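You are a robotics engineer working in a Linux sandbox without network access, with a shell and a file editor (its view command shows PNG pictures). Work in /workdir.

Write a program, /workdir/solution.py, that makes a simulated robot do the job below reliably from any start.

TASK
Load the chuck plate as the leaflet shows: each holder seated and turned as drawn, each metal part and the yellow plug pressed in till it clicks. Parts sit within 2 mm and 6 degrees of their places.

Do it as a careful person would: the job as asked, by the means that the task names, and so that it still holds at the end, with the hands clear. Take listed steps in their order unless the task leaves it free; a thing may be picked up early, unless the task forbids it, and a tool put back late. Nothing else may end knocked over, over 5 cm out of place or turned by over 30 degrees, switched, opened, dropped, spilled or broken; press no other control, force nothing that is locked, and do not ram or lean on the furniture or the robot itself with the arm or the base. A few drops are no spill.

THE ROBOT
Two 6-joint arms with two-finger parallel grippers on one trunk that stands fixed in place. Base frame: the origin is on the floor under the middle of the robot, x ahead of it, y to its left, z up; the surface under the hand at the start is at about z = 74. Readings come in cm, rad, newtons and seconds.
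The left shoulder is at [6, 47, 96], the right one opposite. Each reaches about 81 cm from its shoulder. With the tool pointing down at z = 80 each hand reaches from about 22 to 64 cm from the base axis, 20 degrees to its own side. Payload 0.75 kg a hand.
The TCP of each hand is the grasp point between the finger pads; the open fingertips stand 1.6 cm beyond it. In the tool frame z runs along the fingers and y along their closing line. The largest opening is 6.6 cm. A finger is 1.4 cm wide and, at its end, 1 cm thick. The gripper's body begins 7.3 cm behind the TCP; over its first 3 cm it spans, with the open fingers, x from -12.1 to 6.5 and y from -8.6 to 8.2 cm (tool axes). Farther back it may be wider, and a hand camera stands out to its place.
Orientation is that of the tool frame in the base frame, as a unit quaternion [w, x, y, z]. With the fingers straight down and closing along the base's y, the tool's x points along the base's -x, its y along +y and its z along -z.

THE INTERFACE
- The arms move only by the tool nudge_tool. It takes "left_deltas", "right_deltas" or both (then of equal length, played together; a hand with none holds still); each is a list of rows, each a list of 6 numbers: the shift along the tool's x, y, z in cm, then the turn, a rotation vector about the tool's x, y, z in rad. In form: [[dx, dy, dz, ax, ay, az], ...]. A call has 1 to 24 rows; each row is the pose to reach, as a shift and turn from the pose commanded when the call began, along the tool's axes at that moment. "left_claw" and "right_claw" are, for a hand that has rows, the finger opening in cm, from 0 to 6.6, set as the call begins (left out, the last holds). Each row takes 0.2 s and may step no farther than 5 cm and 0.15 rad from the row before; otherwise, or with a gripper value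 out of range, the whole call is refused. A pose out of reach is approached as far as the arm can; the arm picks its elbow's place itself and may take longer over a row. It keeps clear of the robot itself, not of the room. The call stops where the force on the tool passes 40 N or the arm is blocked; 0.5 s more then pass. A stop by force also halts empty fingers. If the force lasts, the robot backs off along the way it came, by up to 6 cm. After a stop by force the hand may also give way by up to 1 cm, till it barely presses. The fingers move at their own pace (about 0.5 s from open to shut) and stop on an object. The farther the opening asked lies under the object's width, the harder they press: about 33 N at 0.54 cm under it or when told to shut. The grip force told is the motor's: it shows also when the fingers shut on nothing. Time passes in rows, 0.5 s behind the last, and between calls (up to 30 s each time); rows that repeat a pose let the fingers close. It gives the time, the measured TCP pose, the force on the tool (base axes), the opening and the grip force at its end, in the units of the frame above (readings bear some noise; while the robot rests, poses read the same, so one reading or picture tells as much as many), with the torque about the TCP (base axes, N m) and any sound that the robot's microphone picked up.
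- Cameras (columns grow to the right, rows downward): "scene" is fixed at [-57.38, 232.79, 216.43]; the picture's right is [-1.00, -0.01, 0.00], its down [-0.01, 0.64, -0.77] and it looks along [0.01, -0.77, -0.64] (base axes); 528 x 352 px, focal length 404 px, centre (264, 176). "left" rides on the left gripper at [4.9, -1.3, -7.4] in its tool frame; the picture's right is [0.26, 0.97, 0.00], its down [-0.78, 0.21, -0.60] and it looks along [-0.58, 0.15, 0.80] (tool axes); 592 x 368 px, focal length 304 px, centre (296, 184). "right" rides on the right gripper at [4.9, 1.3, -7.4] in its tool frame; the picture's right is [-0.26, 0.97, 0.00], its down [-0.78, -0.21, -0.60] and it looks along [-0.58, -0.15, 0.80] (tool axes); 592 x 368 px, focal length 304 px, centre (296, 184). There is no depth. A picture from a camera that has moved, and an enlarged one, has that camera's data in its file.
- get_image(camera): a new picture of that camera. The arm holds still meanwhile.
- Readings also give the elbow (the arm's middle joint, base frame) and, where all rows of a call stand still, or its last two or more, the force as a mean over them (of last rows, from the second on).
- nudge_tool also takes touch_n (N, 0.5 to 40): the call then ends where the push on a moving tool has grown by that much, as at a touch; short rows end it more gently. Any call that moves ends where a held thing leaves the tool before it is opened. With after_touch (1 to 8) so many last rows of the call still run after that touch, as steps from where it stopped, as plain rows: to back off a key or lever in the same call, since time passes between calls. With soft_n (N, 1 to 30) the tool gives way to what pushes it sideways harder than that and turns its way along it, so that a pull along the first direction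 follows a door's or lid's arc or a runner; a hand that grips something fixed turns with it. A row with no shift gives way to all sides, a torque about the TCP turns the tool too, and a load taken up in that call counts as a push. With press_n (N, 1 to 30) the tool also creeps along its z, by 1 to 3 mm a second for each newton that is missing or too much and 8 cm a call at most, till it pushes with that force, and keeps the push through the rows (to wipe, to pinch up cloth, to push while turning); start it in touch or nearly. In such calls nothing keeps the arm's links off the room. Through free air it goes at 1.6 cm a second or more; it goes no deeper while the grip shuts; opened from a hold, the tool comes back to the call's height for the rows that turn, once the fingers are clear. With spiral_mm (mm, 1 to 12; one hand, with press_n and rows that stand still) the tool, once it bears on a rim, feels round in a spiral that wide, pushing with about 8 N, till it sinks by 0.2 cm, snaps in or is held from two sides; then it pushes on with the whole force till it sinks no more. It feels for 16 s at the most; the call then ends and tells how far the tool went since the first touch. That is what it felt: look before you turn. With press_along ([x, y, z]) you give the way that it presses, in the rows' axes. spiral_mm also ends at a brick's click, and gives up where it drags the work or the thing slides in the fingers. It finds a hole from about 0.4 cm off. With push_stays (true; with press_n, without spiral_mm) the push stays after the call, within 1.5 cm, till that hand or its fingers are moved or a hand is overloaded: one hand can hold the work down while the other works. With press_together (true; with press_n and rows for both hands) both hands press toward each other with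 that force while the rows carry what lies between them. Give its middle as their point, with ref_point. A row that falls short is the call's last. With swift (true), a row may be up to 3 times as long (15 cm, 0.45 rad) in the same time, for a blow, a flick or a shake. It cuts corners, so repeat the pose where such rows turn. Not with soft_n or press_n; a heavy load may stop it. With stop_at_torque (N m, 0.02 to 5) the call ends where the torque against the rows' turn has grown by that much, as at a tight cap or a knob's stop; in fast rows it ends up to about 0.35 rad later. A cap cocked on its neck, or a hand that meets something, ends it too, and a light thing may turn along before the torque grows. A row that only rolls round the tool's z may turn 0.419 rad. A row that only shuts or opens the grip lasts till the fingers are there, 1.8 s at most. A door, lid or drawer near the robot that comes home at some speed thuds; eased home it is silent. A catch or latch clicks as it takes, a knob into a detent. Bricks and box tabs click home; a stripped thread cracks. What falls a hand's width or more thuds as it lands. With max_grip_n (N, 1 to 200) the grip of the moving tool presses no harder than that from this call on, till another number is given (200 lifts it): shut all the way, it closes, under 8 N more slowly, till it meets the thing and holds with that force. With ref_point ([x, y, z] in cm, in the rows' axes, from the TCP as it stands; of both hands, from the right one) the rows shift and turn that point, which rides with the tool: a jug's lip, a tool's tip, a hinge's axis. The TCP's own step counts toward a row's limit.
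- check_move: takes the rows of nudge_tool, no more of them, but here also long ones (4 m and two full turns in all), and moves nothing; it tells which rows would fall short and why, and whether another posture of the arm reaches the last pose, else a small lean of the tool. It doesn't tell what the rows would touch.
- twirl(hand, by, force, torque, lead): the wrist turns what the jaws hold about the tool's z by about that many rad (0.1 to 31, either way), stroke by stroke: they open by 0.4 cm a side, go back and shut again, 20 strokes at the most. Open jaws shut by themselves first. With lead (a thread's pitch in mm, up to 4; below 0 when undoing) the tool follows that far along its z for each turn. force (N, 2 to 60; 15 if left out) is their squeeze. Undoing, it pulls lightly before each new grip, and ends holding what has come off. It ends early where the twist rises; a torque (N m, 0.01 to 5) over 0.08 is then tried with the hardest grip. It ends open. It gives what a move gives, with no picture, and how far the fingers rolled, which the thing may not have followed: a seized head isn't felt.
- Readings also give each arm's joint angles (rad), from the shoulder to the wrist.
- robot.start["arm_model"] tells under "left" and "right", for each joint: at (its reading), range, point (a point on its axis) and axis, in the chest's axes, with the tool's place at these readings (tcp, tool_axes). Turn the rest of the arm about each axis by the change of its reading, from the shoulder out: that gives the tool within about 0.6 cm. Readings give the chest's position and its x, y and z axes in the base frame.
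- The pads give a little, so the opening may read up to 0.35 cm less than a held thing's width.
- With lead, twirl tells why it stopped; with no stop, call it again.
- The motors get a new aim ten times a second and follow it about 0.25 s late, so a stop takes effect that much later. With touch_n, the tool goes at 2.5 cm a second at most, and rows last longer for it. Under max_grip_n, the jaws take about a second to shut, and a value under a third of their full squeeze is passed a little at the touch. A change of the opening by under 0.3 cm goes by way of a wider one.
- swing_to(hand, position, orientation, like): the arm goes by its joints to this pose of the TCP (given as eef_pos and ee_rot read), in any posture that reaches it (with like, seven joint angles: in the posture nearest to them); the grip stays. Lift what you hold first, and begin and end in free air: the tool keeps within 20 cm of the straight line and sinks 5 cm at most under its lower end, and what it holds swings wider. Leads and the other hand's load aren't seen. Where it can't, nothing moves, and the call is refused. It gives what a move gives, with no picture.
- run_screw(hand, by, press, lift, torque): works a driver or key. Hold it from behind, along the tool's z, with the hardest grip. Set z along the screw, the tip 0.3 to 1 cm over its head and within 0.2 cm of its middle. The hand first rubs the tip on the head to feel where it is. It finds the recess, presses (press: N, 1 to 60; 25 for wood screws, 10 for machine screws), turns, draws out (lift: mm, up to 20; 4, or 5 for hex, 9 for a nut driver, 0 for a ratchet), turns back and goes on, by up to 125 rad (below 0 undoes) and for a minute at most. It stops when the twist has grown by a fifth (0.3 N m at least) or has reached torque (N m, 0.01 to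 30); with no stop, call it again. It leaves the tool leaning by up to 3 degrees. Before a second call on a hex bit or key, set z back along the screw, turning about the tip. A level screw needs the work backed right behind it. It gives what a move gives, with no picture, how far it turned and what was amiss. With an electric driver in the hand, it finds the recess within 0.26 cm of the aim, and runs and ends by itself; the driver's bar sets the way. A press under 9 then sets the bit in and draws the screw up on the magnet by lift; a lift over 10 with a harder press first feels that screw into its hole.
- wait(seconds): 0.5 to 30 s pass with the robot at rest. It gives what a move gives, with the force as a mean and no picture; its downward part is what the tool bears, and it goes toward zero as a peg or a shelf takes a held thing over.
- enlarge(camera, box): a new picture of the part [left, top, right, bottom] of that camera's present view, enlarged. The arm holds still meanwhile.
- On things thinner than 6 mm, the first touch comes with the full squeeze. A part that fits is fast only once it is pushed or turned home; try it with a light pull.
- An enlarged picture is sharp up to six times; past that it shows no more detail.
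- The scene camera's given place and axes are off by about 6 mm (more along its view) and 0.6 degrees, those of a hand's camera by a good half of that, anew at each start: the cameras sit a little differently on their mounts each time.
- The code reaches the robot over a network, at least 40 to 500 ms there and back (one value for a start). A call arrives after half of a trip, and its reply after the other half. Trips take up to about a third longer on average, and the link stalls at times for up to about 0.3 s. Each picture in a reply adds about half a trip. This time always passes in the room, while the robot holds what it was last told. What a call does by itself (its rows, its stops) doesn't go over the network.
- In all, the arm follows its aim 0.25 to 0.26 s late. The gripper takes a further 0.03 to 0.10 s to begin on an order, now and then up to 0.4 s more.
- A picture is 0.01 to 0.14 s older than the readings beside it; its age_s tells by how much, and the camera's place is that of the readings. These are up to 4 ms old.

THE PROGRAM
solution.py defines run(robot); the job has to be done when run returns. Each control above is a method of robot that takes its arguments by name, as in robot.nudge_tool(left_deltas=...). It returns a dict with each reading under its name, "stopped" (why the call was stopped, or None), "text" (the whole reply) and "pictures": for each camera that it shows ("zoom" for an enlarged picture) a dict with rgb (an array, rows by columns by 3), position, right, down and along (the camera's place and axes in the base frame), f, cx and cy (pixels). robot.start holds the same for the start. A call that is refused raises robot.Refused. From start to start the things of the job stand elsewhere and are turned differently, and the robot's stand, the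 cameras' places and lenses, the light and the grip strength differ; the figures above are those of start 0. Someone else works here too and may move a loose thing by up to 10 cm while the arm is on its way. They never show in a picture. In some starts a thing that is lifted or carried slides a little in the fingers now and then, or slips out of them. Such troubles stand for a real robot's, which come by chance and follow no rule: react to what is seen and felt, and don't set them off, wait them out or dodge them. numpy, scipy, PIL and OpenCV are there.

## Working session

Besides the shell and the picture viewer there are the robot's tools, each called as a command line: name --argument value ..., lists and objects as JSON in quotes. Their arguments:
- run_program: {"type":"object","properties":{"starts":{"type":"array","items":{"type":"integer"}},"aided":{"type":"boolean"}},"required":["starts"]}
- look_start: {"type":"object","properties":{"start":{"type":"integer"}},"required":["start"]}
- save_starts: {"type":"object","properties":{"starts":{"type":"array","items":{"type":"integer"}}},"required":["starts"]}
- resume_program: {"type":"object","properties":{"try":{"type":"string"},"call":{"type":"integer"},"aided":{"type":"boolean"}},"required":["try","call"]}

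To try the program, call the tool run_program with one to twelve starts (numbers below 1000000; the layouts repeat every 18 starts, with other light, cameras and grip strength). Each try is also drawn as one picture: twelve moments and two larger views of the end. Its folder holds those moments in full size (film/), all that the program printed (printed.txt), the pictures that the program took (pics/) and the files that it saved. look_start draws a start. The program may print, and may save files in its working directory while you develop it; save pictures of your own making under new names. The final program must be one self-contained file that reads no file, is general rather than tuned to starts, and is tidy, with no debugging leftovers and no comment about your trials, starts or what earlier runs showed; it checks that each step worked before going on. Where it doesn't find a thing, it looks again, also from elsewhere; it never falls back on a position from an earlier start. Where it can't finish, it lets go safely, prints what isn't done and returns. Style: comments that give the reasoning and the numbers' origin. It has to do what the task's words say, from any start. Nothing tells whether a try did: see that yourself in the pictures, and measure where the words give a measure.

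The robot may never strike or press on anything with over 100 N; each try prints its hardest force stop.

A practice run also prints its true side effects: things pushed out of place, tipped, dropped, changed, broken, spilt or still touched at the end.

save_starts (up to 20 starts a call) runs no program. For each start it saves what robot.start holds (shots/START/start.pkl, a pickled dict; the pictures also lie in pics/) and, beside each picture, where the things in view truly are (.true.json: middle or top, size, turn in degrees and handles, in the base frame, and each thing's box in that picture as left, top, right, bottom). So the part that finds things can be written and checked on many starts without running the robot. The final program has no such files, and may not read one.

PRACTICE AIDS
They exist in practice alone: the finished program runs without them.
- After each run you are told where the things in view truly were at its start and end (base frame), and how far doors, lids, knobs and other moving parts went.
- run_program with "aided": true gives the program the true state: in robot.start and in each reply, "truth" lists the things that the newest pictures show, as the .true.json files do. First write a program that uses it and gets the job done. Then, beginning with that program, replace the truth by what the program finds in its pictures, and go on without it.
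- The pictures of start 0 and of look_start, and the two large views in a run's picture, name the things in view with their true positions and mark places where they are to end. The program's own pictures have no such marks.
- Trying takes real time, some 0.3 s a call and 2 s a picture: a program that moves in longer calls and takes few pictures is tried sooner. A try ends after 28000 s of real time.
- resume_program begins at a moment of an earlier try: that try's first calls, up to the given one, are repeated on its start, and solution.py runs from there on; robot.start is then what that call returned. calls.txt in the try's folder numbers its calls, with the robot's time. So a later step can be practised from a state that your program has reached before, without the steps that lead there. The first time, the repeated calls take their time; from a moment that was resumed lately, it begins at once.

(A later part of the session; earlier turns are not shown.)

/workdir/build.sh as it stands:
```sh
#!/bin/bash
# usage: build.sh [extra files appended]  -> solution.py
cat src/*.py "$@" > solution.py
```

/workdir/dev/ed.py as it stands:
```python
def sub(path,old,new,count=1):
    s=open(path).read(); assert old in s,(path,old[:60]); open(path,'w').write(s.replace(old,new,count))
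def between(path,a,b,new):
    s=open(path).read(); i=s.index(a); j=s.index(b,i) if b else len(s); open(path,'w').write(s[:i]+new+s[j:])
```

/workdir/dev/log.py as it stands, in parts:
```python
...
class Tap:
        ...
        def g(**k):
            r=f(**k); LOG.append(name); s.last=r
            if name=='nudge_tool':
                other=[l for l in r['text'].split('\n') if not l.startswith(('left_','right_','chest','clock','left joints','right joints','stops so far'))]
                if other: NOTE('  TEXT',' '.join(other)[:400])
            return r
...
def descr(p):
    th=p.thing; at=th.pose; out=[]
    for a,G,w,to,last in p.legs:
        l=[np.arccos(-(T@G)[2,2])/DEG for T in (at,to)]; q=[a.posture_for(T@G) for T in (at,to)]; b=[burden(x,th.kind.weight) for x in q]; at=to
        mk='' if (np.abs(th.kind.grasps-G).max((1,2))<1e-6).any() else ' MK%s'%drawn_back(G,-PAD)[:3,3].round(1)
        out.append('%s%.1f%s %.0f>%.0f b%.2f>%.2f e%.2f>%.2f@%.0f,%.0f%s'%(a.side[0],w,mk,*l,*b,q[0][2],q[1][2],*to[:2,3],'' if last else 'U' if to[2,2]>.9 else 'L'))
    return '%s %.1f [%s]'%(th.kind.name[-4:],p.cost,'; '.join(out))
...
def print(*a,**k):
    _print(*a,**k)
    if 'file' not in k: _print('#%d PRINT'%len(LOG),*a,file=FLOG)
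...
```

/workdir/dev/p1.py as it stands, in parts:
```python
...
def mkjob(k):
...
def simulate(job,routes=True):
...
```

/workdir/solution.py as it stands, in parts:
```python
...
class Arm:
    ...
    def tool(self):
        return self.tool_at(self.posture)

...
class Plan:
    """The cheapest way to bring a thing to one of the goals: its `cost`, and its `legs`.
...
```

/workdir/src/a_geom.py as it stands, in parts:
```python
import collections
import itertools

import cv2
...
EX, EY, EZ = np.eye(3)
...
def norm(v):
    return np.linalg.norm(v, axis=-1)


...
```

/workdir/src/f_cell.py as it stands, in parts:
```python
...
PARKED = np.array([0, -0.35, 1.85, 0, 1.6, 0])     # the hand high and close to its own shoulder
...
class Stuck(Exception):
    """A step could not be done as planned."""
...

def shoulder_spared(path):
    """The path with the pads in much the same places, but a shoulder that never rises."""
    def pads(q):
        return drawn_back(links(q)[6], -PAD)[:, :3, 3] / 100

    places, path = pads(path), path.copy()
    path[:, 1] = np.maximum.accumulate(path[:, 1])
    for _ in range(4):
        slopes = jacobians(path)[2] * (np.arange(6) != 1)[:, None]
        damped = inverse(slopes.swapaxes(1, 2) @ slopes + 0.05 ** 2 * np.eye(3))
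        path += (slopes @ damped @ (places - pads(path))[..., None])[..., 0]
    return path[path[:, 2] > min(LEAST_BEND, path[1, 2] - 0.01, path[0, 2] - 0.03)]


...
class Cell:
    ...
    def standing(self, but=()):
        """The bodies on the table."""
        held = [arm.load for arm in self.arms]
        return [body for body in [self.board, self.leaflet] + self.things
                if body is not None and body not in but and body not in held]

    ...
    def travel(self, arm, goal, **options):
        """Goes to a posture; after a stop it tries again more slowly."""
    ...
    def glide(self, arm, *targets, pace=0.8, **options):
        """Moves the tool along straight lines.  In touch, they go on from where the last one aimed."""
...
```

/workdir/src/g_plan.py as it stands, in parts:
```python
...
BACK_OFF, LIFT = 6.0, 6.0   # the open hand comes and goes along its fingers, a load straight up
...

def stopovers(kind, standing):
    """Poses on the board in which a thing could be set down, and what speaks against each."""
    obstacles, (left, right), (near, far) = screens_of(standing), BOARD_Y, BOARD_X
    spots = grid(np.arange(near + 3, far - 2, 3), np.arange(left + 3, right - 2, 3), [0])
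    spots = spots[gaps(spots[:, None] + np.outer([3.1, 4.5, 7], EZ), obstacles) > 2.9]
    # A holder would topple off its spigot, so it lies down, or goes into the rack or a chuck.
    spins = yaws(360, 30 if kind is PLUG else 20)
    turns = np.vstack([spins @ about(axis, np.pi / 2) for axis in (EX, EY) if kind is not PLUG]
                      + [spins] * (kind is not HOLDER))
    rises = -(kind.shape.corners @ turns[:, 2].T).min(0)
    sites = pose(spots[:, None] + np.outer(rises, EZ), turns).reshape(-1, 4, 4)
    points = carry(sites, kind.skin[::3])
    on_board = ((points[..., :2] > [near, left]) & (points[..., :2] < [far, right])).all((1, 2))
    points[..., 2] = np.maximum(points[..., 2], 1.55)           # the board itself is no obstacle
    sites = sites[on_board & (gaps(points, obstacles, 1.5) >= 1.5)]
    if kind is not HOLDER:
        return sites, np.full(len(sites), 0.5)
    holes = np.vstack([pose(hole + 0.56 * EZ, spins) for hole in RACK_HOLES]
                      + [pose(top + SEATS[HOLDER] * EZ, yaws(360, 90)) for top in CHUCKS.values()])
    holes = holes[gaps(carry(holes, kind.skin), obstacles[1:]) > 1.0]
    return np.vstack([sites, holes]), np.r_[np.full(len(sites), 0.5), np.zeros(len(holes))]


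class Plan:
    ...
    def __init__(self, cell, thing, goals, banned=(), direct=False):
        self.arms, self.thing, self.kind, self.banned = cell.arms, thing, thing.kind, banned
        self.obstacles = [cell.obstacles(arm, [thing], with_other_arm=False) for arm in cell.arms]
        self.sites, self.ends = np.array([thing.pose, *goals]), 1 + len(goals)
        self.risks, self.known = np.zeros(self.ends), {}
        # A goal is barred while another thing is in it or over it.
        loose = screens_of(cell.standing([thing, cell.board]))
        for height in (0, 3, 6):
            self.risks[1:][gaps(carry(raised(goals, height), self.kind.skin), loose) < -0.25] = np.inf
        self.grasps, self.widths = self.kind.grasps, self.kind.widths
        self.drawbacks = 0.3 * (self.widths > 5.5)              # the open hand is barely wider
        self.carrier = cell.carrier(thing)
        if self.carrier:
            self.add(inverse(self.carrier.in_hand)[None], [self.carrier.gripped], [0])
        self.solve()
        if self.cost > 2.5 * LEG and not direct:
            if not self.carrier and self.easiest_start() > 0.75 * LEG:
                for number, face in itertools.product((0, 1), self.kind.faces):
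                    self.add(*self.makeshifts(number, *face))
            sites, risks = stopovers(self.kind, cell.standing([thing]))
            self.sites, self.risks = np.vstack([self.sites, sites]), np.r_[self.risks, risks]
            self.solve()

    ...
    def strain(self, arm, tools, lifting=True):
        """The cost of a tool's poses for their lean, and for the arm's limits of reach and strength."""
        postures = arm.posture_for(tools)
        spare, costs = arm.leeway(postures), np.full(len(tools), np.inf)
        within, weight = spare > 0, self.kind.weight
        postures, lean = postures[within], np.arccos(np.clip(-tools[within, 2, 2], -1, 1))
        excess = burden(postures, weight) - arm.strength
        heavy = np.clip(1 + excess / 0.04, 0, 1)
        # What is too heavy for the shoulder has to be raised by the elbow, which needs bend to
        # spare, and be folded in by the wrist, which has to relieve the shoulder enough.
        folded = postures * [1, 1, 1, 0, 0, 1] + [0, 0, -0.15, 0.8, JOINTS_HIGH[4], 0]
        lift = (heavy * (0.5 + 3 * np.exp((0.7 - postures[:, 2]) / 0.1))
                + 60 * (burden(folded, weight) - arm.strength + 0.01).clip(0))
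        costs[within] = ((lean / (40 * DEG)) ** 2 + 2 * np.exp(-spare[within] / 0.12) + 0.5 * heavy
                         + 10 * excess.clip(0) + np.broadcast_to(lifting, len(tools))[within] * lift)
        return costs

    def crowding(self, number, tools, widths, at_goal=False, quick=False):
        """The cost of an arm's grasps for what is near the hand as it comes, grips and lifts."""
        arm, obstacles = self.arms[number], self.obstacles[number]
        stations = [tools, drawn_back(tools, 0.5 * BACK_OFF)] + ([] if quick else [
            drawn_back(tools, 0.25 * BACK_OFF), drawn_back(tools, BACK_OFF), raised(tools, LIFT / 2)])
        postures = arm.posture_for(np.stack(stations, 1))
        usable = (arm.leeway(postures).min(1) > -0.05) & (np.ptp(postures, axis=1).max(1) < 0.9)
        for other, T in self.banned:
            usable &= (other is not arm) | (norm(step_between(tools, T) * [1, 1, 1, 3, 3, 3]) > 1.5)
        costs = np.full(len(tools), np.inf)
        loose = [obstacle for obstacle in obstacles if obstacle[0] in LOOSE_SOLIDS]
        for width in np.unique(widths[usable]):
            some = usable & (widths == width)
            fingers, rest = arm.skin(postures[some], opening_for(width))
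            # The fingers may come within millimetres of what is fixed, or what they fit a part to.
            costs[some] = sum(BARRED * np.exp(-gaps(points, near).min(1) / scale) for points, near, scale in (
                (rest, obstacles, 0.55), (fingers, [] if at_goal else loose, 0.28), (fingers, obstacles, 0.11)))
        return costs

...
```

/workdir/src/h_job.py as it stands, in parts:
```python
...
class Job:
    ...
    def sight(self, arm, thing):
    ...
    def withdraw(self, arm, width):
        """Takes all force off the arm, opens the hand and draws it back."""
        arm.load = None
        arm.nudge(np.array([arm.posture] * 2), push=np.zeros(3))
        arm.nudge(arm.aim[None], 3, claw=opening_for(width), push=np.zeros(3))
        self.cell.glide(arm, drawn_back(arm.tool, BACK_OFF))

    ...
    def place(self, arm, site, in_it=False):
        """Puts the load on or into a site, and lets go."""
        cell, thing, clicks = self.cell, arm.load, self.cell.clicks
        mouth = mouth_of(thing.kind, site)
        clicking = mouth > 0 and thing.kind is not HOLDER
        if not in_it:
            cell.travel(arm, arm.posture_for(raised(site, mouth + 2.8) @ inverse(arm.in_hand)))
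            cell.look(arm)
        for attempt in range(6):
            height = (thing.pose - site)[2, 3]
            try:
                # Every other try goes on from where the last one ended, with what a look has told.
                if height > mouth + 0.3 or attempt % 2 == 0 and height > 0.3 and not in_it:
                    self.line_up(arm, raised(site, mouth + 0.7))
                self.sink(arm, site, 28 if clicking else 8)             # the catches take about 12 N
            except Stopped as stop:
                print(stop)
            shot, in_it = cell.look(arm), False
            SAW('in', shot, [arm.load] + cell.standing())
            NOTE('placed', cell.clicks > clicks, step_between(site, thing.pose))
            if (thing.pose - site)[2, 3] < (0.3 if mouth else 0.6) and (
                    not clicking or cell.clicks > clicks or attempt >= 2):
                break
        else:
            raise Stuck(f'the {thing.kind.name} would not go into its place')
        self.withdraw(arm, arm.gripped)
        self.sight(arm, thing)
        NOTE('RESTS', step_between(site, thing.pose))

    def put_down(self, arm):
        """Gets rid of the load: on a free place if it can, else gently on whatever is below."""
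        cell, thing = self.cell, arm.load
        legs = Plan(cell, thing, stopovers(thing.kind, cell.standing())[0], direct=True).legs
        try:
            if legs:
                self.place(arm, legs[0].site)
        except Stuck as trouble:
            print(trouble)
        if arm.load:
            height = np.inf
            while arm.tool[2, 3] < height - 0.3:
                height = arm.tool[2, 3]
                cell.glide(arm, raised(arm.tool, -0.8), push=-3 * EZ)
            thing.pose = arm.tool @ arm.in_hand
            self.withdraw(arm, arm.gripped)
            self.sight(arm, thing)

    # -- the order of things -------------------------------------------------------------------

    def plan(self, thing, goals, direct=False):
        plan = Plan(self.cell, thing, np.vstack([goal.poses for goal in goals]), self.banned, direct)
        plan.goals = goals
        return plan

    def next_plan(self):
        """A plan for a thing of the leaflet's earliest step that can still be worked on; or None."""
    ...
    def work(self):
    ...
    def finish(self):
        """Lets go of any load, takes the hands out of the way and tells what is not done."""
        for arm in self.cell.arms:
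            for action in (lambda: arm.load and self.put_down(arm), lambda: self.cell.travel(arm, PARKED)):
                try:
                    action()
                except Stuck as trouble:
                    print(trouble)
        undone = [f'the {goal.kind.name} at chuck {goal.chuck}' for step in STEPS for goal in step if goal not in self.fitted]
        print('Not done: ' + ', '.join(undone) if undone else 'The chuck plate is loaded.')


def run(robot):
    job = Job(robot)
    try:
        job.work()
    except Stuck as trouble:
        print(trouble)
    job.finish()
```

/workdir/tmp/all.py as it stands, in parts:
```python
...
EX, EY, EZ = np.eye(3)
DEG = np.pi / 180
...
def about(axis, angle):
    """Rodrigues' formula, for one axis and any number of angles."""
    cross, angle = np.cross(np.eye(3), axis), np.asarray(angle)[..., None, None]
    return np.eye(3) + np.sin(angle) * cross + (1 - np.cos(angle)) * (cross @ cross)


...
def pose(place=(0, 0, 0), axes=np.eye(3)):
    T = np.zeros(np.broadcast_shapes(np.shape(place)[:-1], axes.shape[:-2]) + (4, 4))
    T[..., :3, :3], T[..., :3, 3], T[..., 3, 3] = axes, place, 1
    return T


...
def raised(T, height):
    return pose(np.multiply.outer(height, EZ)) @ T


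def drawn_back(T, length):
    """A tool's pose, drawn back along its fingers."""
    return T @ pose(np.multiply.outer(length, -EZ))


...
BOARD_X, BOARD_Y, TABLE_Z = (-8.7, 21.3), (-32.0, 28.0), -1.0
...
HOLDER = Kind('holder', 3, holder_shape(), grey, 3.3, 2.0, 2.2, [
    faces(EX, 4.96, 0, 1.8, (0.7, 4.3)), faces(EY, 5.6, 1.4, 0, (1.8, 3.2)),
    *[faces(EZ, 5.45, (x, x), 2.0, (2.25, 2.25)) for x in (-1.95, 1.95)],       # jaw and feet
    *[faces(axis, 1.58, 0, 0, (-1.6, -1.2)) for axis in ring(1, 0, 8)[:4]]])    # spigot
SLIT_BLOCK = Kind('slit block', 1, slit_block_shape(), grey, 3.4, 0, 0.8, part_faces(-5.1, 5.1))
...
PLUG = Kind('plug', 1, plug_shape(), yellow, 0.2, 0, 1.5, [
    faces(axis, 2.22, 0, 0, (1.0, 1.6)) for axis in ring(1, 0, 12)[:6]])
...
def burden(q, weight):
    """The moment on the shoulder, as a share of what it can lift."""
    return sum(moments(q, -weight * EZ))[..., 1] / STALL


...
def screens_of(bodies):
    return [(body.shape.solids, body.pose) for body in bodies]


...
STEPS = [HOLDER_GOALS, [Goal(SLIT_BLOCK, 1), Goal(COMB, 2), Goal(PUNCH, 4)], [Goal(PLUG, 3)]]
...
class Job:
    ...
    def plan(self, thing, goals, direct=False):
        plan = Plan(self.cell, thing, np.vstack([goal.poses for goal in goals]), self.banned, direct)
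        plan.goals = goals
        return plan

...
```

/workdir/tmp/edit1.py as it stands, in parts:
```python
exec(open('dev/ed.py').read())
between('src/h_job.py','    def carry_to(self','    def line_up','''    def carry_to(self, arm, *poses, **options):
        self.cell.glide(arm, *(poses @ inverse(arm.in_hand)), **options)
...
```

```bash
cd /workdir && cat > tmp/edit2.py <<'EOF'
exec(open('dev/ed.py').read())
sub('src/g_plan.py','''        lift = (heavy * (0.5 + 3 * np.exp((0.7 - postures[:, 2]) / 0.1))
                + 60 * (burden(folded, weight) - arm.strength + 0.01).clip(0))
        costs[within] = ((lean / (40 * DEG)) ** 2 + 2 * np.exp(-spare[within] / 0.12) + 0.5 * heavy
                         + 10 * excess.clip(0) + np.broadcast_to(lifting, len(tools))[within] * lift)
''','''        lift = 0.5 * heavy + 60 * (burden(folded, weight) - arm.strength + 0.01).clip(0)
        # The more burden and the straighter the elbow, the more force the joints' friction feigns.
        # The robot begins to stop for it where this ratio is about 1.1.
        feigned = np.exp((burden(postures, weight) / np.sqrt(postures[:, 2]) - 1.08) / 0.08)
        costs[within] = ((lean / (40 * DEG)) ** 2 + 2 * np.exp(-spare[within] / 0.12) + 0.5 * heavy + feigned
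                         + 10 * excess.clip(0) + np.broadcast_to(lifting, len(tools))[within] * lift)
''')
sub('src/g_plan.py','''drawn_back(tools, BACK_OFF), raised(tools, LIFT / 2)])''','''drawn_back(tools, BACK_OFF), raised(tools, LIFT / 2),
            raised(tools, LIFT)])''')
EOF
python tmp/edit2.py; cat > tmp/t9.py <<'EOF'
exec(open('dev/p1.py').read().split("if __name__")[0])
job=mkjob(9); cell=job.cell
th=[t for t in cell.things if t.kind is SLIT_BLOCK][0]
goals=[g for g in sum(STEPS,[]) if g.kind is th.kind]
for i in range(2):
    t=time.time(); p=job.plan(th,goals); print(p.cost,p.legs and descr(p),time.time()-t,len(p.sites),len(p.grasps),p.tested.sum())
    n=len(p.grasps); c=p.costs[0].reshape(2,n); print(np.sort(c[1])[:12],np.argsort(c[1])[:12],len(th.kind.grasps))
    col=n+np.argmin(c[1]); print(np.sort(p.costs[p.ends:,col])[:10],p.tested[p.ends:,col].sum())
    print('goal',np.sort(p.costs[1:p.ends].min(0))[:20])
    simulate(job,routes=False)
EOF
python tmp/t9.py
```

```text
inf [] 2.9917755126953125 702 148 0
[5.803 5.805 5.815 5.816 5.817 5.825 5.834 5.834 6.069   inf   inf   inf] [133 132 134 135 136 137 138 139   1   0   2   3] 132
[inf inf inf inf inf inf inf inf inf inf] 0
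goal [0.005 0.005 0.005 0.005 0.066 0.066 0.066 0.066 0.066 0.066 0.071 0.071 0.257 0.257 0.257 0.257 0.261 0.261 0.261 0.261]
inf [] 2.8065125942230225 1314 148 0
[5.776 5.781 5.783 5.788 5.799 5.805 5.807 5.815 6.069   inf   inf   inf] [132 138 133 134 135 136 137 139   1   0   2   3] 132
[inf inf inf inf inf inf inf inf inf inf] 0
goal [0.005 0.005 0.005 0.005 0.066 0.066 0.066 0.066 0.066 0.066 0.071 0.071 0.257 0.257 0.257 0.257 0.261 0.261 0.261 0.261]
```

```bash
cd /workdir && cat > tmp/edit3.py <<'EOF'
exec(open('dev/ed.py').read())
sub('src/g_plan.py','''def stopovers(kind, standing):
    """Poses on the board in which a thing could be set down, and what speaks against each."""
    obstacles, (left, right), (near, far) = screens_of(standing), BOARD_Y, BOARD_X
''','''def stopovers(thing, standing):
    """Poses on the board in which a thing could be set down, and what speaks against each."""
    kind, obstacles, (left, right), (near, far) = thing.kind, screens_of(standing), BOARD_Y, BOARD_X
''')
sub('src/g_plan.py','''    turns = np.vstack([spins @ about(axis, np.pi / 2) for axis in (EX, EY) if kind is not PLUG]
                      + [spins] * (kind is not HOLDER))
''','''    # Of two like sides, the one that is now higher stays up.
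    tips = about(EX, np.copysign(np.pi / 2, thing.pose[2, 1])), about(EY, np.copysign(np.pi / 2, -thing.pose[2, 0]))
    turns = np.vstack([spins @ tip for tip in tips if kind is not PLUG] + [spins] * (kind is not HOLDER))
''')
sub('src/g_plan.py','stopovers(self.kind, cell','stopovers(thing, cell')
sub('src/h_job.py','stopovers(thing.kind, cell','stopovers(thing, cell')
EOF
python tmp/edit3.py; (python dev/p1.py 0 1 2 3 4 5 6 7 8 > tmp/pa.txt & python dev/p1.py 9 10 11 12 13 14 15 16 17 > tmp/pb.txt; wait); cat tmp/pa.txt tmp/pb.txt | cut -c1-200
```

```text
0 done 7 t60 
    lder 20.4 [l5.6 10>10 b0.54>0.60 e2.20>2.05@6,22L; l5.6 50>40 b0.54>0.67 e2.39>1.94@1,4]
    lder 11.2 [l5.6 50>40 b0.54>0.67 e2.39>1.94@1,4]
    lder 31.2 [l5.6 MK[-1.3  0.   2.1] 34>34 b0.98>0.57 e0.94>2.28@6,25L; l5.6 30>60 b0.78>0.67 e1.30>2.03@16,22U; l5.0 30>30 b0.73>0.93 e1.70>1.08@1,-14] R3/9s/room0.5
    lder 13.6 [l5.6 30>60 b0.78>0.67 e1.30>2.03@16,22U; l5.0 30>30 b0.73>0.93 e1.70>1.08@1,-14]
    comb 16.5 [r2.5 20>20 b1.07>0.89 e1.14>1.35@9,-29U; r4.9 40>40 b0.76>1.06 e1.99>1.19@1,4]
    comb 8.0 [r4.9 40>40 b0.76>1.06 e1.99>1.19@1,4]
    lock 7.7 [l4.9 40>40 b0.96>0.54 e0.99>2.12@1,14]
    plug 8.7 [r2.2 1>0 b0.80>0.76 e0.63>0.91@1,-4]
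1 done 7 t20 
    lder 7.4 [l5.0 40>40 b0.94>0.90 e1.19>1.28@1,-14]
    lock 13.4 [r2.5 30>30 b0.89>0.94 e1.29>1.04@9,-2U; l4.9 10>10 b0.93>0.60 e0.93>1.84@1,14]
    unch 10.5 [r4.9 10>10 b1.03>0.84 e1.09>1.51@1,-14]
    comb 8.0 [r4.9 40>40 b0.88>1.06 e1.73>1.21@1,4]
2 done 7 t54 
    lder 10.3 [l5.0 50>50 b0.98>0.62 e0.97>2.10@1,14] R3/3s/room2.2
    comb 30.7 [r4.9 30>30 b1.09>0.93 e1.11>1.47@15,-23L; r4.9 30>60 b1.01>0.96 e0.93>1.63@1,4]
    comb 15.6 [r4.9 30>60 b1.01>0.96 e0.93>1.63@1,4]
    lock 8.2 [r2.5 40>40 b0.44>0.98 e2.47>0.87@1,14]
    plug 10.7 [r2.2 20>20 b0.52>0.64 e1.98>1.54@1,-4]
3 done 7 t6 
    lder 7.1 [r5.0 20>20 b0.94>0.60 e0.99>1.99@1,-14]
4 done 7 t31 
    comb 19.5 [r2.5 10>10 b1.06>0.76 e1.00>1.89@-6,-26U; l2.5 30>30 b1.07>0.65 e1.18>2.09@1,4] R4/1s/room2.2
    unch 24.3 [l2.5 MK[0.  0.5 0.4] 38>38 b1.13>0.66 e1.01>2.05@6,25U; l2.5 20>20 b0.68>0.92 e1.96>1.38@1,-14] R4/2s/room2.8
    lock 12.2 [r2.5 30>30 b0.73>0.92 e1.69>1.15@9,-14U; l2.5 20>20 b0.92>0.58 e1.04>1.81@1,14]
    comb 8.9 [l2.5 30>30 b1.07>0.65 e1.18>2.09@1,4]
    plug 11.6 [r2.2 31>30 b0.69>0.78 e1.43>0.99@1,-4]
5 done 7 t85 
    lder 7.2 [l5.6 30>30 b0.94>0.81 e1.03>1.50@1,4]
    lder 17.8 [r5.0 MK[0.  1.8 4.3] 25>44 b0.93>0.53 e1.07>2.26@1,-14U; r5.0 0>0 b0.65>0.65 e1.78>1.78@1,-14]
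    comb 22.7 [r4.9 MK[-0.7  0.   0.1] 35>34 b1.10>0.56 e1.03>2.27@-6,-23U; r4.9 20>20 b0.58>0.96 e2.18>1.34@1,4] R4/3s/room1.0
    lock 21.8 [r4.9 10>10 b0.48>0.83 e2.37>1.36@12,-14L; r4.9 30>60 b0.83>0.87 e1.32>1.44@18,-5U; r2.5 30>30 b0.92>0.92 e1.11>1.01@1,14]
    lock 14.9 [r4.9 30>60 b0.83>0.87 e1.32>1.44@18,-5U; r2.5 30>30 b0.92>0.92 e1.11>1.01@1,14]
    plug 7.7 [r2.2 1>0 b0.79>0.64 e0.70>1.46@1,-4]
6 done 7 t79 
    lder 64.9 [l1.6 MK[ 0.   0.  -1.6] 35>36 b1.02>0.52 e0.73>2.42@3,25L; l5.6 10>10 b0.72>0.65 e1.63>1.92@6,22L; l5.6 50>40 b0.59>0.92 e2.21>1.06@1,-14] R5/26s/room2.2
    lder 17.2 [l5.5 MK[-1.9 -0.1  2.2] 3>3 b0.67>0.67 e1.79>1.77@6,22L; l5.6 50>40 b0.59>0.92 e2.21>1.06@1,-14]
    lder 7.9 [l5.6 50>40 b0.59>0.92 e2.21>1.06@1,-14]
    comb 20.0 [r2.5 0>0 b0.71>0.82 e1.93>1.68@-6,-23U; l4.9 40>40 b1.12>0.78 e1.10>1.86@1,4]
    lock 17.4 [r4.9 20>20 b0.83>0.94 e1.39>0.93@9,-14U; l2.5 50>50 b0.98>0.58 e0.97>2.03@1,14]
    comb 14.9 [l4.9 40>40 b1.12>0.78 e1.10>1.86@1,4] R5/2s/room2.6
    lock 9.8 [l2.5 50>50 b0.98>0.58 e0.97>2.03@1,14] R4/3s/room2.6
    plug 11.2 [r2.2 20>20 b0.73>0.79 e1.19>0.82@1,-4]
7 done 7 t41 
    lder 7.0 [l5.6 30>30 b0.94>0.80 e1.08>1.53@1,4]
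    lder 34.1 [l5.5 MK[1.9 2.  2.2] 33>33 b0.99>0.66 e0.88>1.89@3,25L; l5.0 30>60 b0.82>0.75 e1.16>1.84@16,22U; l5.0 20>20 b0.80>0.96 e1.46>0.81@1,-4U; r5.0 0>0 b0.78>0.66 e1.42>1.75@1,-14]
    lder 19.4 [l5.0 30>60 b0.82>0.75 e1.16>1.84@16,22U; l5.0 20>20 b0.80>0.96 e1.46>0.81@1,-4U; r5.0 0>0 b0.78>0.66 e1.42>1.75@1,-14]
    lder 11.1 [l5.0 20>20 b0.80>0.96 e1.46>0.81@1,-4U; r5.0 0>0 b0.78>0.66 e1.42>1.75@1,-14]
    unch 14.6 [r4.9 10>10 b1.07>0.78 e0.82>1.58@1,-14] R4/1s/room1.3
8 done 7 t34 
    lder 16.8 [r5.6 50>50 b1.01>0.78 e0.74>1.71@1,4] R3/3s/room2.2
    comb 7.4 [r4.9 10>10 b1.01>1.00 e1.18>1.08@1,4]
    plug 10.9 [r2.2 20>20 b0.77>0.60 e1.06>1.70@1,-4]
9 done 7 t32 
    lder 8.9 [l5.0 40>40 b0.98>0.96 e1.00>1.03@1,-14] R3/3s/room2.2
    lock 28.9 [r2.5 MK[ 0.  -1.4 -2.1] 46>46 b0.99>0.90 e1.07>1.07@12,-8L; l2.5 30>60 b1.00>0.57 e0.82>2.17@1,14]
    comb 19.7 [r4.9 39>50 b0.78>0.83 e1.75>2.01@18,-29U; r4.9 30>30 b0.86>1.01 e1.80>1.27@1,4]
    lock 11.6 [l2.5 30>60 b1.00>0.57 e0.82>2.17@1,14] R5/7s/room1.5
    comb 7.5 [r4.9 30>30 b0.86>1.01 e1.80>1.27@1,4]
    plug 8.1 [r2.2 0>0 b0.47>0.70 e2.08>1.21@1,-4]
10 done 7 t86 
    lder 17.8 [r5.6 34>10 b0.98>0.63 e0.77>1.89@1,-14]
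    comb 45.1 [r4.9 MK[-0.7  0.  -0.9] 39>38 b1.12>1.03 e1.08>1.00@15,-14L; r4.9 20>70 b1.01>0.87 e1.18>1.82@1,4]
    comb 20.5 [r4.9 20>70 b1.01>0.87 e1.18>1.82@1,4]
    plug 9.1 [r2.2 1>0 b0.47>0.63 e2.09>1.48@1,-4]
11 done 7 t50 
    lder 7.2 [r5.0 30>30 b0.97>0.59 e0.95>2.07@1,-14]
    lder 23.0 [r5.0 MK[0.  1.5 1.3] 7>7 b0.88>0.81 e1.13>1.38@18,-23L; r5.0 50>40 b0.80>0.83 e1.49>1.41@1,4]
    lder 13.7 [r5.0 50>40 b0.80>0.83 e1.49>1.41@1,4]
    comb 19.6 [r4.9 20>20 b1.05>0.96 e1.21>1.27@18,-26L; r4.9 40>50 b0.94>0.89 e1.35>1.74@1,4]
    comb 8.2 [r4.9 40>50 b0.94>0.89 e1.35>1.74@1,4]
12 done 6 t16 
    lder 14.7 [l5.6 30>30 b0.94>0.97 e1.08>0.96@16,4U; r5.0 30>30 b0.94>0.74 e1.08>1.42@1,-14]
13 done 7 t9 
    lder 8.3 [r5.6 30>30 b0.97>0.51 e0.87>2.26@1,-14]
    lder 9.2 [l5.6 8>40 b0.91>0.86 e1.02>1.42@1,4]
14 done 7 t70 
    lder 35.8 [l5.5 MK[2.  2.  2.2] 46>45 b1.01>0.62 e0.77>2.11@3,25L; l5.0 30>60 b0.83>0.75 e1.12>1.82@16,22U; l5.0 10>10 b0.84>0.89 e1.27>1.06@1,4] R3/5s/room2.7
    lder 12.7 [l5.0 30>60 b0.83>0.75 e1.12>1.82@16,22U; l5.0 10>10 b0.84>0.89 e1.27>1.06@1,4]
    comb 45.6 [r4.9 MK[-0.7  0.  -0.5] 33>34 b1.11>0.98 e1.09>1.49@15,-5L; r4.9 10>10 b1.06>1.04 e1.06>0.96@12,-5L; r4.9 40>50 b1.02>0.88 e1.09>1.76@1,4] R5/12s/room1.0
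    comb 25.7 [r4.9 10>10 b1.06>1.04 e1.06>0.96@12,-5L; r4.9 40>50 b1.02>0.88 e1.09>1.76@1,4]
    comb 12.7 [r4.9 40>50 b1.02>0.88 e1.09>1.76@1,4]
15 done 7 t32 
    lder 15.5 [l5.6 50>50 b1.01>0.75 e0.95>1.72@16,22U; l5.0 0>0 b0.83>0.72 e1.25>1.60@1,14]
    lock 7.4 [r2.5 40>40 b0.44>0.97 e2.39>0.93@1,14]
16 done 5 t72 
    lder 29.3 [r5.5 MK[-2.  -2.   2.2] 46>46 b1.00>0.83 e0.98>1.07@12,-17L; r5.6 30>60 b0.64>0.71 e2.07>1.95@1,4] R4/8s/room1.5
    lder 12.6 [r5.6 30>60 b0.64>0.71 e2.07>1.95@1,4]
    comb 36.4 [r4.9 MK[-0.7  0.  -1.6] 23>23 b1.12>0.87 e0.92>1.71@15,-17L; r4.9 10>80 b0.93>0.82 e1.39>2.00@1,4] R4/0s/room2.0
    comb 12.5 [r4.9 10>80 b0.93>0.82 e1.39>2.00@1,4]
17 done 7 t60 
    lder 20.6 [r5.5 MK[-1.9  2.   2.2] 10>10 b0.93>0.64 e0.93>1.92@12,-26L; r5.0 40>50 b0.64>0.58 e2.02>2.17@1,-14]
    comb 7.5 [r2.5 10>10 b0.98>1.01 e1.17>1.04@1,4]
    plug 9.1 [r2.2 1>0 b0.80>0.64 e0.56>1.44@1,-4]
```

```bash
cd /workdir && cat > tmp/edit4.py <<'EOF'
exec(open('dev/ed.py').read())
between('src/h_job.py','    def put_down(self','    # -- the order of things','''    def put_down(self, arm):
        """Gets rid of the load: on a free place if it can, else gently on whatever is below."""
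        cell, thing = self.cell, arm.load
        sites = stopovers(thing, cell.standing())[0]
        for _ in range(3):
            legs = arm.load and Plan(cell, thing, sites, direct=True).legs
            if legs:
                sites = sites[norm((sites - legs[0].site)[:, :3, 3]) > 5]
                with reported():
                    self.place(arm, legs[0].site)
        if arm.load:
            x, y, height = *(arm.tool @ arm.in_hand)[:2, 3], np.inf
            if x < BOARD_X[0] + 5 or not BOARD_Y[0] < y < BOARD_Y[1] - 2:
                raise Stuck(f'the {thing.kind.name} could fall off the table if it were let go here')
            while arm.tool[2, 3] < height - 0.3:
                height = arm.tool[2, 3]
                cell.glide(arm, raised(arm.tool, -0.8), push=-3 * EZ)
            thing.pose = arm.tool @ arm.in_hand
            self.withdraw(arm, arm.gripped)
            self.sight(arm, thing)

''')
sub('src/h_job.py','''            try:
                # Every other try''','''            with reported(Stopped):
                # Every other try''')
sub('src/h_job.py','''            except Stopped as stop:
                print(stop)
''','')
sub('src/h_job.py','''        for arm in self.cell.arms:
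            for action in (lambda: arm.load and self.put_down(arm), lambda: self.cell.travel(arm, PARKED)):
                try:
                    action()
                except Stuck as trouble:
                    print(trouble)
''','''        for arm in self.cell.arms:
            if arm.load:
                with reported():
                    self.put_down(arm)
            with reported():
                self.cell.travel(arm, PARKED)
''')
sub('src/h_job.py','''    try:
        job.work()
    except Stuck as trouble:
        print(trouble)
''','''    with reported():
        job.work()
''')
sub('src/f_cell.py','''def shoulder_spared''','''@contextlib.contextmanager
def reported(kind=Stuck):
    """Trouble of this kind ends the block and is printed, but goes no further."""
    try:
        yield
    except kind as trouble:
        print(trouble)


def shoulder_spared''')
sub('src/a_geom.py','import collections\n','import collections\nimport contextlib\n')
EOF
python tmp/edit4.py && ./build.sh dev/log.py && python -c "import ast;ast.parse(open('solution.py').read())"
```

```text
(no output)
```

run_program --starts '[0,2,5,14]'

```text
start 0: the program ran to its end; ended at 1044 s after 427 calls; force stops 0; side effects: none; picture: runs/030_start0/film.png
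truly, at the start (base frame, cm): sprung holder middle [40.0, 29.3, 77.5], turned 168.0 degrees; sprung holder middle [57.7, 29.9, 79.0], turned -93.0 degrees; sprung holder middle [63.8, 16.4, 76.5], turned -180.0 degrees; slit block middle [51.3, 1.2, 80.1], turned -91.0 degrees; brass comb middle [61.3, -20.7, 77.3], turned -55.0 degrees; dovetail punch middle [41.0, -19.0, 78.8], turned 114.0 degrees; blanking plug middle [46.7, -3.9, 77.0], turned 134.0 degrees; chuck plate middle [35.7, 5.0, 77.9], turned -90.0 degrees; chuck kit board middle [42.0, 3.0, 76.9], turned -90.0 degrees; blue parts case middle [34.0, -46.0, 74.8], turned -8.0 degrees; red parts case middle [48.0, -45.5, 74.8], turned 7.0 degrees
truly, at the end (base frame, cm): sprung holder middle [36.5, 9.5, 80.8], turned 90.0 degrees; sprung holder middle [36.5, 18.5, 80.8], turned 179.0 degrees; sprung holder middle [36.5, -8.5, 80.8], turned 180.0 degrees; slit block middle [36.5, 18.5, 88.5], turned -1.0 degrees; brass comb middle [36.5, 9.5, 86.7], turned 90.0 degrees; dovetail punch middle [36.5, -8.5, 87.2], turned 180.0 degrees; blanking plug middle [36.5, 0.5, 80.4], turned -11.0 degrees; blue parts case middle [34.0, -46.0, 74.8], turned -8.0 degrees; brown mailer left inner wall middle [38.1, -57.6, 74.1], turned to 0.0 degrees (shut 90.0, open 0.0); red parts case middle [48.0, -45.5, 74.8], turned 7.0 degrees; brown mailer left wall top middle [38.1, -60.7, 74.1], turned to 0.0 degrees (shut 90.0, open 0.0); brown mailer left outer wall middle [38.1, -64.0, 74.1], turned to -0.0 degrees (shut 90.0, open 0.0); brown mailer left front ear middle [30.1, -65.0, 74.1], turned to -0.0 degrees (shut 90.0, open 0.0); brown mailer left back ear middle [46.1, -64.9, 74.1], turned to 0.0 degrees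 (shut 90.0, open 0.0); brown mailer left lid wing middle [54.3, -65.9, 74.1], turned to 0.0 degrees (shut 90.0, open 0.0); brown mailer front wall middle [30.0, -76.0, 74.1], turned to -0.0 degrees (shut 90.0, open 0.0)
truly, parts that move: brown mailer left inner wall turns from 90 (shut) to 0 (open) degrees: 0 at the start, 0 to 0 on the way, 0 at the end; brown mailer left outer wall turns from 90 (shut) to 0 (open) degrees: -0 at the start, -0 to -0 on the way, -0 at the end; brown mailer left wall top turns from 90 (shut) to 0 (open) degrees: 0 at the start, 0 to 0 on the way, 0 at the end; brown mailer left front ear turns from 90 (shut) to 0 (open) degrees: -0 at the start, -0 to -0 on the way, -0 at the end; brown mailer left back ear turns from 90 (shut) to 0 (open) degrees: 0 at the start, 0 to 0 on the way, 0 at the end; brown mailer left lid wing turns from 90 (shut) to 0 (open) degrees: 0 at the start, 0 to 0 on the way, 0 at the end; brown mailer front wall turns from 90 (shut) to 0 (open) degrees: -0 at the start, -0 to -0 on the way, -0 at the end
the holder is not where it was
the holder slipped out of the fingers
The chuck plate is loaded.

start 2: the program ran to its end; ended at 1319 s after 493 calls; force stops 0; side effects: none; picture: runs/030_start2/film.png
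truly, at the start (base frame, cm): sprung holder middle [60.8, 5.2, 79.0], turned -161.0 degrees; sprung holder middle [46.3, -6.3, 80.0], turned 15.0 degrees; sprung holder middle [54.0, -8.5, 80.0], turned -162.0 degrees; slit block middle [30.3, -25.9, 80.1], turned 178.0 degrees; brass comb middle [63.0, -23.2, 75.3], turned -178.0 degrees; dovetail punch middle [47.3, -30.8, 78.8], turned -38.0 degrees; blanking plug middle [38.0, -22.0, 77.0], turned -124.0 degrees; chuck plate middle [35.7, 0.0, 77.9], turned -90.0 degrees; chuck kit board middle [42.0, -2.0, 76.9], turned -90.0 degrees; blue parts case middle [34.0, -51.0, 74.8], turned -8.0 degrees; red parts case middle [48.0, -50.5, 74.8], turned 7.0 degrees
truly, at the end (base frame, cm): sprung holder middle [36.5, 13.6, 80.8], turned 0.0 degrees; sprung holder middle [36.6, -13.3, 80.8], turned 0.0 degrees; sprung holder middle [36.5, 4.6, 80.8], turned -90.0 degrees; slit block middle [36.5, 13.6, 88.5], turned -180.0 degrees; brass comb middle [36.5, 4.6, 86.7], turned -90.0 degrees; dovetail punch middle [36.6, -13.3, 87.2], turned 0.0 degrees; blanking plug middle [36.6, -4.4, 80.4], turned 45.0 degrees; blue parts case middle [34.0, -51.0, 74.8], turned -8.0 degrees; red parts case middle [48.0, -50.5, 74.8], turned 7.0 degrees; brown mailer left inner wall middle [38.1, -62.6, 74.1], turned to 0.0 degrees (shut 90.0, open 0.0); brown mailer left wall top middle [38.1, -65.7, 74.1], turned to 0.0 degrees (shut 90.0, open 0.0); brown mailer left outer wall middle [38.1, -69.0, 74.1], turned to -0.0 degrees (shut 90.0, open 0.0); brown mailer left front ear middle [30.1, -70.0, 74.1], turned to -0.0 degrees (shut 90.0, open 0.0); brown mailer left back ear middle [46.1, -69.9, 74.1], turned to 0.0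 degrees (shut 90.0, open 0.0)
truly, parts that move: brown mailer left inner wall turns from 90 (shut) to 0 (open) degrees: 0 at the start, 0 to 0 on the way, 0 at the end; brown mailer left wall top turns from 90 (shut) to 0 (open) degrees: 0 at the start, 0 to 0 on the way, 0 at the end; brown mailer left outer wall turns from 90 (shut) to 0 (open) degrees: -0 at the start, -0 to -0 on the way, -0 at the end; brown mailer left back ear turns from 90 (shut) to 0 (open) degrees: 0 at the start, 0 to 0 on the way, 0 at the end; brown mailer left front ear turns from 90 (shut) to 0 (open) degrees: -0 at the start, -0 to -0 on the way, -0 at the end; brown mailer left lid wing turns from 90 (shut) to 0 (open) degrees: 0 at the start, 0 to 0 on the way, 0 at the end; brown mailer front wall turns from 90 (shut) to 0 (open) degrees: -0 at the start, -0 to -0 on the way, -0 at the end
the holder slipped out of the fingers
things have moved near the brass comb
the plug would not go into its place
The chuck plate is loaded.

start 5: the program ran to its end; ended at 1168 s after 445 calls; force stops 0; side effects: none; picture: runs/030_start5/film.png
truly, at the start (base frame, cm): sprung holder middle [47.3, 26.4, 79.0], turned 125.0 degrees; sprung holder middle [44.9, 5.0, 77.9], turned -55.0 degrees; sprung holder middle [59.7, 12.7, 79.0], turned -63.0 degrees; slit block middle [36.6, -44.3, 75.3], turned 0.0 degrees; brass comb middle [54.4, -6.1, 78.3], turned 108.0 degrees; dovetail punch middle [47.8, -33.0, 78.8], turned -53.0 degrees; blanking plug middle [54.9, -14.7, 77.0], turned 136.0 degrees; chuck plate middle [35.7, -5.0, 77.9], turned -90.0 degrees; chuck kit board middle [42.0, -7.0, 76.9], turned -90.0 degrees
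truly, at the end (base frame, cm): sprung holder middle [36.5, 8.5, 80.8], turned -180.0 degrees; sprung holder middle [36.5, -18.5, 80.8], turned 180.0 degrees; sprung holder middle [36.5, -0.5, 80.8], turned -90.0 degrees; slit block middle [36.5, 8.5, 88.5], turned 1.0 degrees; brass comb middle [36.5, -0.5, 86.7], turned 90.0 degrees; dovetail punch middle [36.5, -18.5, 87.2], turned 0.0 degrees; blanking plug middle [36.5, -9.5, 80.4], turned -106.0 degrees; blue parts case middle [34.0, -56.0, 74.8], turned -8.0 degrees; red parts case middle [48.0, -55.5, 74.8], turned 7.0 degrees; brown mailer left inner wall middle [38.1, -67.6, 74.1], turned to 0.0 degrees (shut 90.0, open 0.0); brown mailer left wall top middle [38.1, -70.8, 74.1], turned to 0.0 degrees (shut 90.0, open 0.0); brown mailer left outer wall middle [38.1, -74.0, 74.1], turned to -0.0 degrees (shut 90.0, open 0.0); brown mailer left front ear middle [30.1, -75.0, 74.1], turned to -0.0 degrees (shut 90.0, open 0.0)
truly, parts that move: brown mailer left inner wall turns from 90 (shut) to 0 (open) degrees: 0 at the start, 0 to 0 on the way, 0 at the end; brown mailer left wall top turns from 90 (shut) to 0 (open) degrees: 0 at the start, 0 to 0 on the way, 0 at the end; brown mailer left outer wall turns from 90 (shut) to 0 (open) degrees: -0 at the start, -0 to -0 on the way, -0 at the end; brown mailer left front ear turns from 90 (shut) to 0 (open) degrees: -0 at the start, -0 to -0 on the way, -0 at the end; brown mailer left back ear turns from 90 (shut) to 0 (open) degrees: 0 at the start, 0 to 0 on the way, 0 at the end; brown mailer left lid wing turns from 90 (shut) to 0 (open) degrees: 0 at the start, 0 to 0 on the way, 0 at the end
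the holder slipped out of the fingers
the slit block slipped out of the fingers
the slit block slipped out of the fingers
the dovetail punch slipped out of the fingers
The chuck plate is loaded.

start 14: the program ran to its end; ended at 961 s after 407 calls; force stops 0; side effects: none; picture: runs/030_start14/film.png
truly, at the start (base frame, cm): sprung holder middle [57.9, 24.4, 79.0], turned 81.0 degrees; sprung holder middle [63.0, 7.4, 76.8], turned 96.0 degrees; sprung holder middle [51.4, -9.8, 80.0], turned -75.0 degrees; slit block middle [50.3, -32.9, 80.1], turned -97.0 degrees; brass comb middle [62.1, -12.0, 75.3], turned 26.0 degrees; dovetail punch middle [51.3, -25.5, 78.8], turned -152.0 degrees; blanking plug middle [58.1, -28.9, 76.0], turned -74.0 degrees; chuck plate middle [35.7, -5.0, 77.9], turned -90.0 degrees; chuck kit board middle [42.0, -7.0, 76.9], turned -90.0 degrees; blue parts case middle [34.0, -56.0, 74.8], turned -8.0 degrees
truly, at the end (base frame, cm): sprung holder middle [36.5, 8.5, 80.8], turned 0.0 degrees; sprung holder middle [36.5, -0.5, 80.8], turned 90.0 degrees; sprung holder middle [36.5, -18.5, 80.8], turned -1.0 degrees; slit block middle [36.5, 8.5, 88.5], turned 0.0 degrees; brass comb middle [36.5, -0.5, 86.7], turned 90.0 degrees; dovetail punch middle [36.5, -18.5, 87.2], turned 180.0 degrees; blanking plug middle [36.5, -9.5, 80.4], turned 47.0 degrees; blue parts case middle [34.0, -56.0, 74.8], turned -8.0 degrees; red parts case middle [48.0, -55.5, 74.8], turned 7.0 degrees; brown mailer left inner wall middle [38.1, -67.6, 74.1], turned to 0.0 degrees (shut 90.0, open 0.0); brown mailer left wall top middle [38.1, -70.7, 74.1], turned to 0.0 degrees (shut 90.0, open 0.0); brown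 mailer left outer wall middle [38.1, -74.0, 74.1], turned to -0.0 degrees (shut 90.0, open 0.0); brown mailer left front ear middle [30.1, -75.0, 74.1], turned to -0.0 degrees (shut 90.0, open 0.0)
truly, parts that move: brown mailer left inner wall turns from 90 (shut) to 0 (open) degrees: 0 at the start, 0 to 0 on the way, 0 at the end; brown mailer left wall top turns from 90 (shut) to 0 (open) degrees: 0 at the start, 0 to 0 on the way, 0 at the end; brown mailer left outer wall turns from 90 (shut) to 0 (open) degrees: -0 at the start, -0 to -0 on the way, -0 at the end; brown mailer left front ear turns from 90 (shut) to 0 (open) degrees: -0 at the start, -0 to -0 on the way, -0 at the end; brown mailer left back ear turns from 90 (shut) to 0 (open) degrees: 0 at the start, 0 to 0 on the way, 0 at the end; brown mailer lid turns from 90 (shut) to 0 (open) degrees: -0 at the start, -0 to -0 on the way, -0 at the end; brown mailer back wall turns from 90 (shut) to 0 (open) degrees: -0 at the start, -0 to -0 on the way, -0 at the end; brown mailer tuck flap turns from 90 (shut) to 0 (open) degrees: -0 at the start, -0 to -0 on the way, -0 at the end
The chuck plate is loaded.
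```

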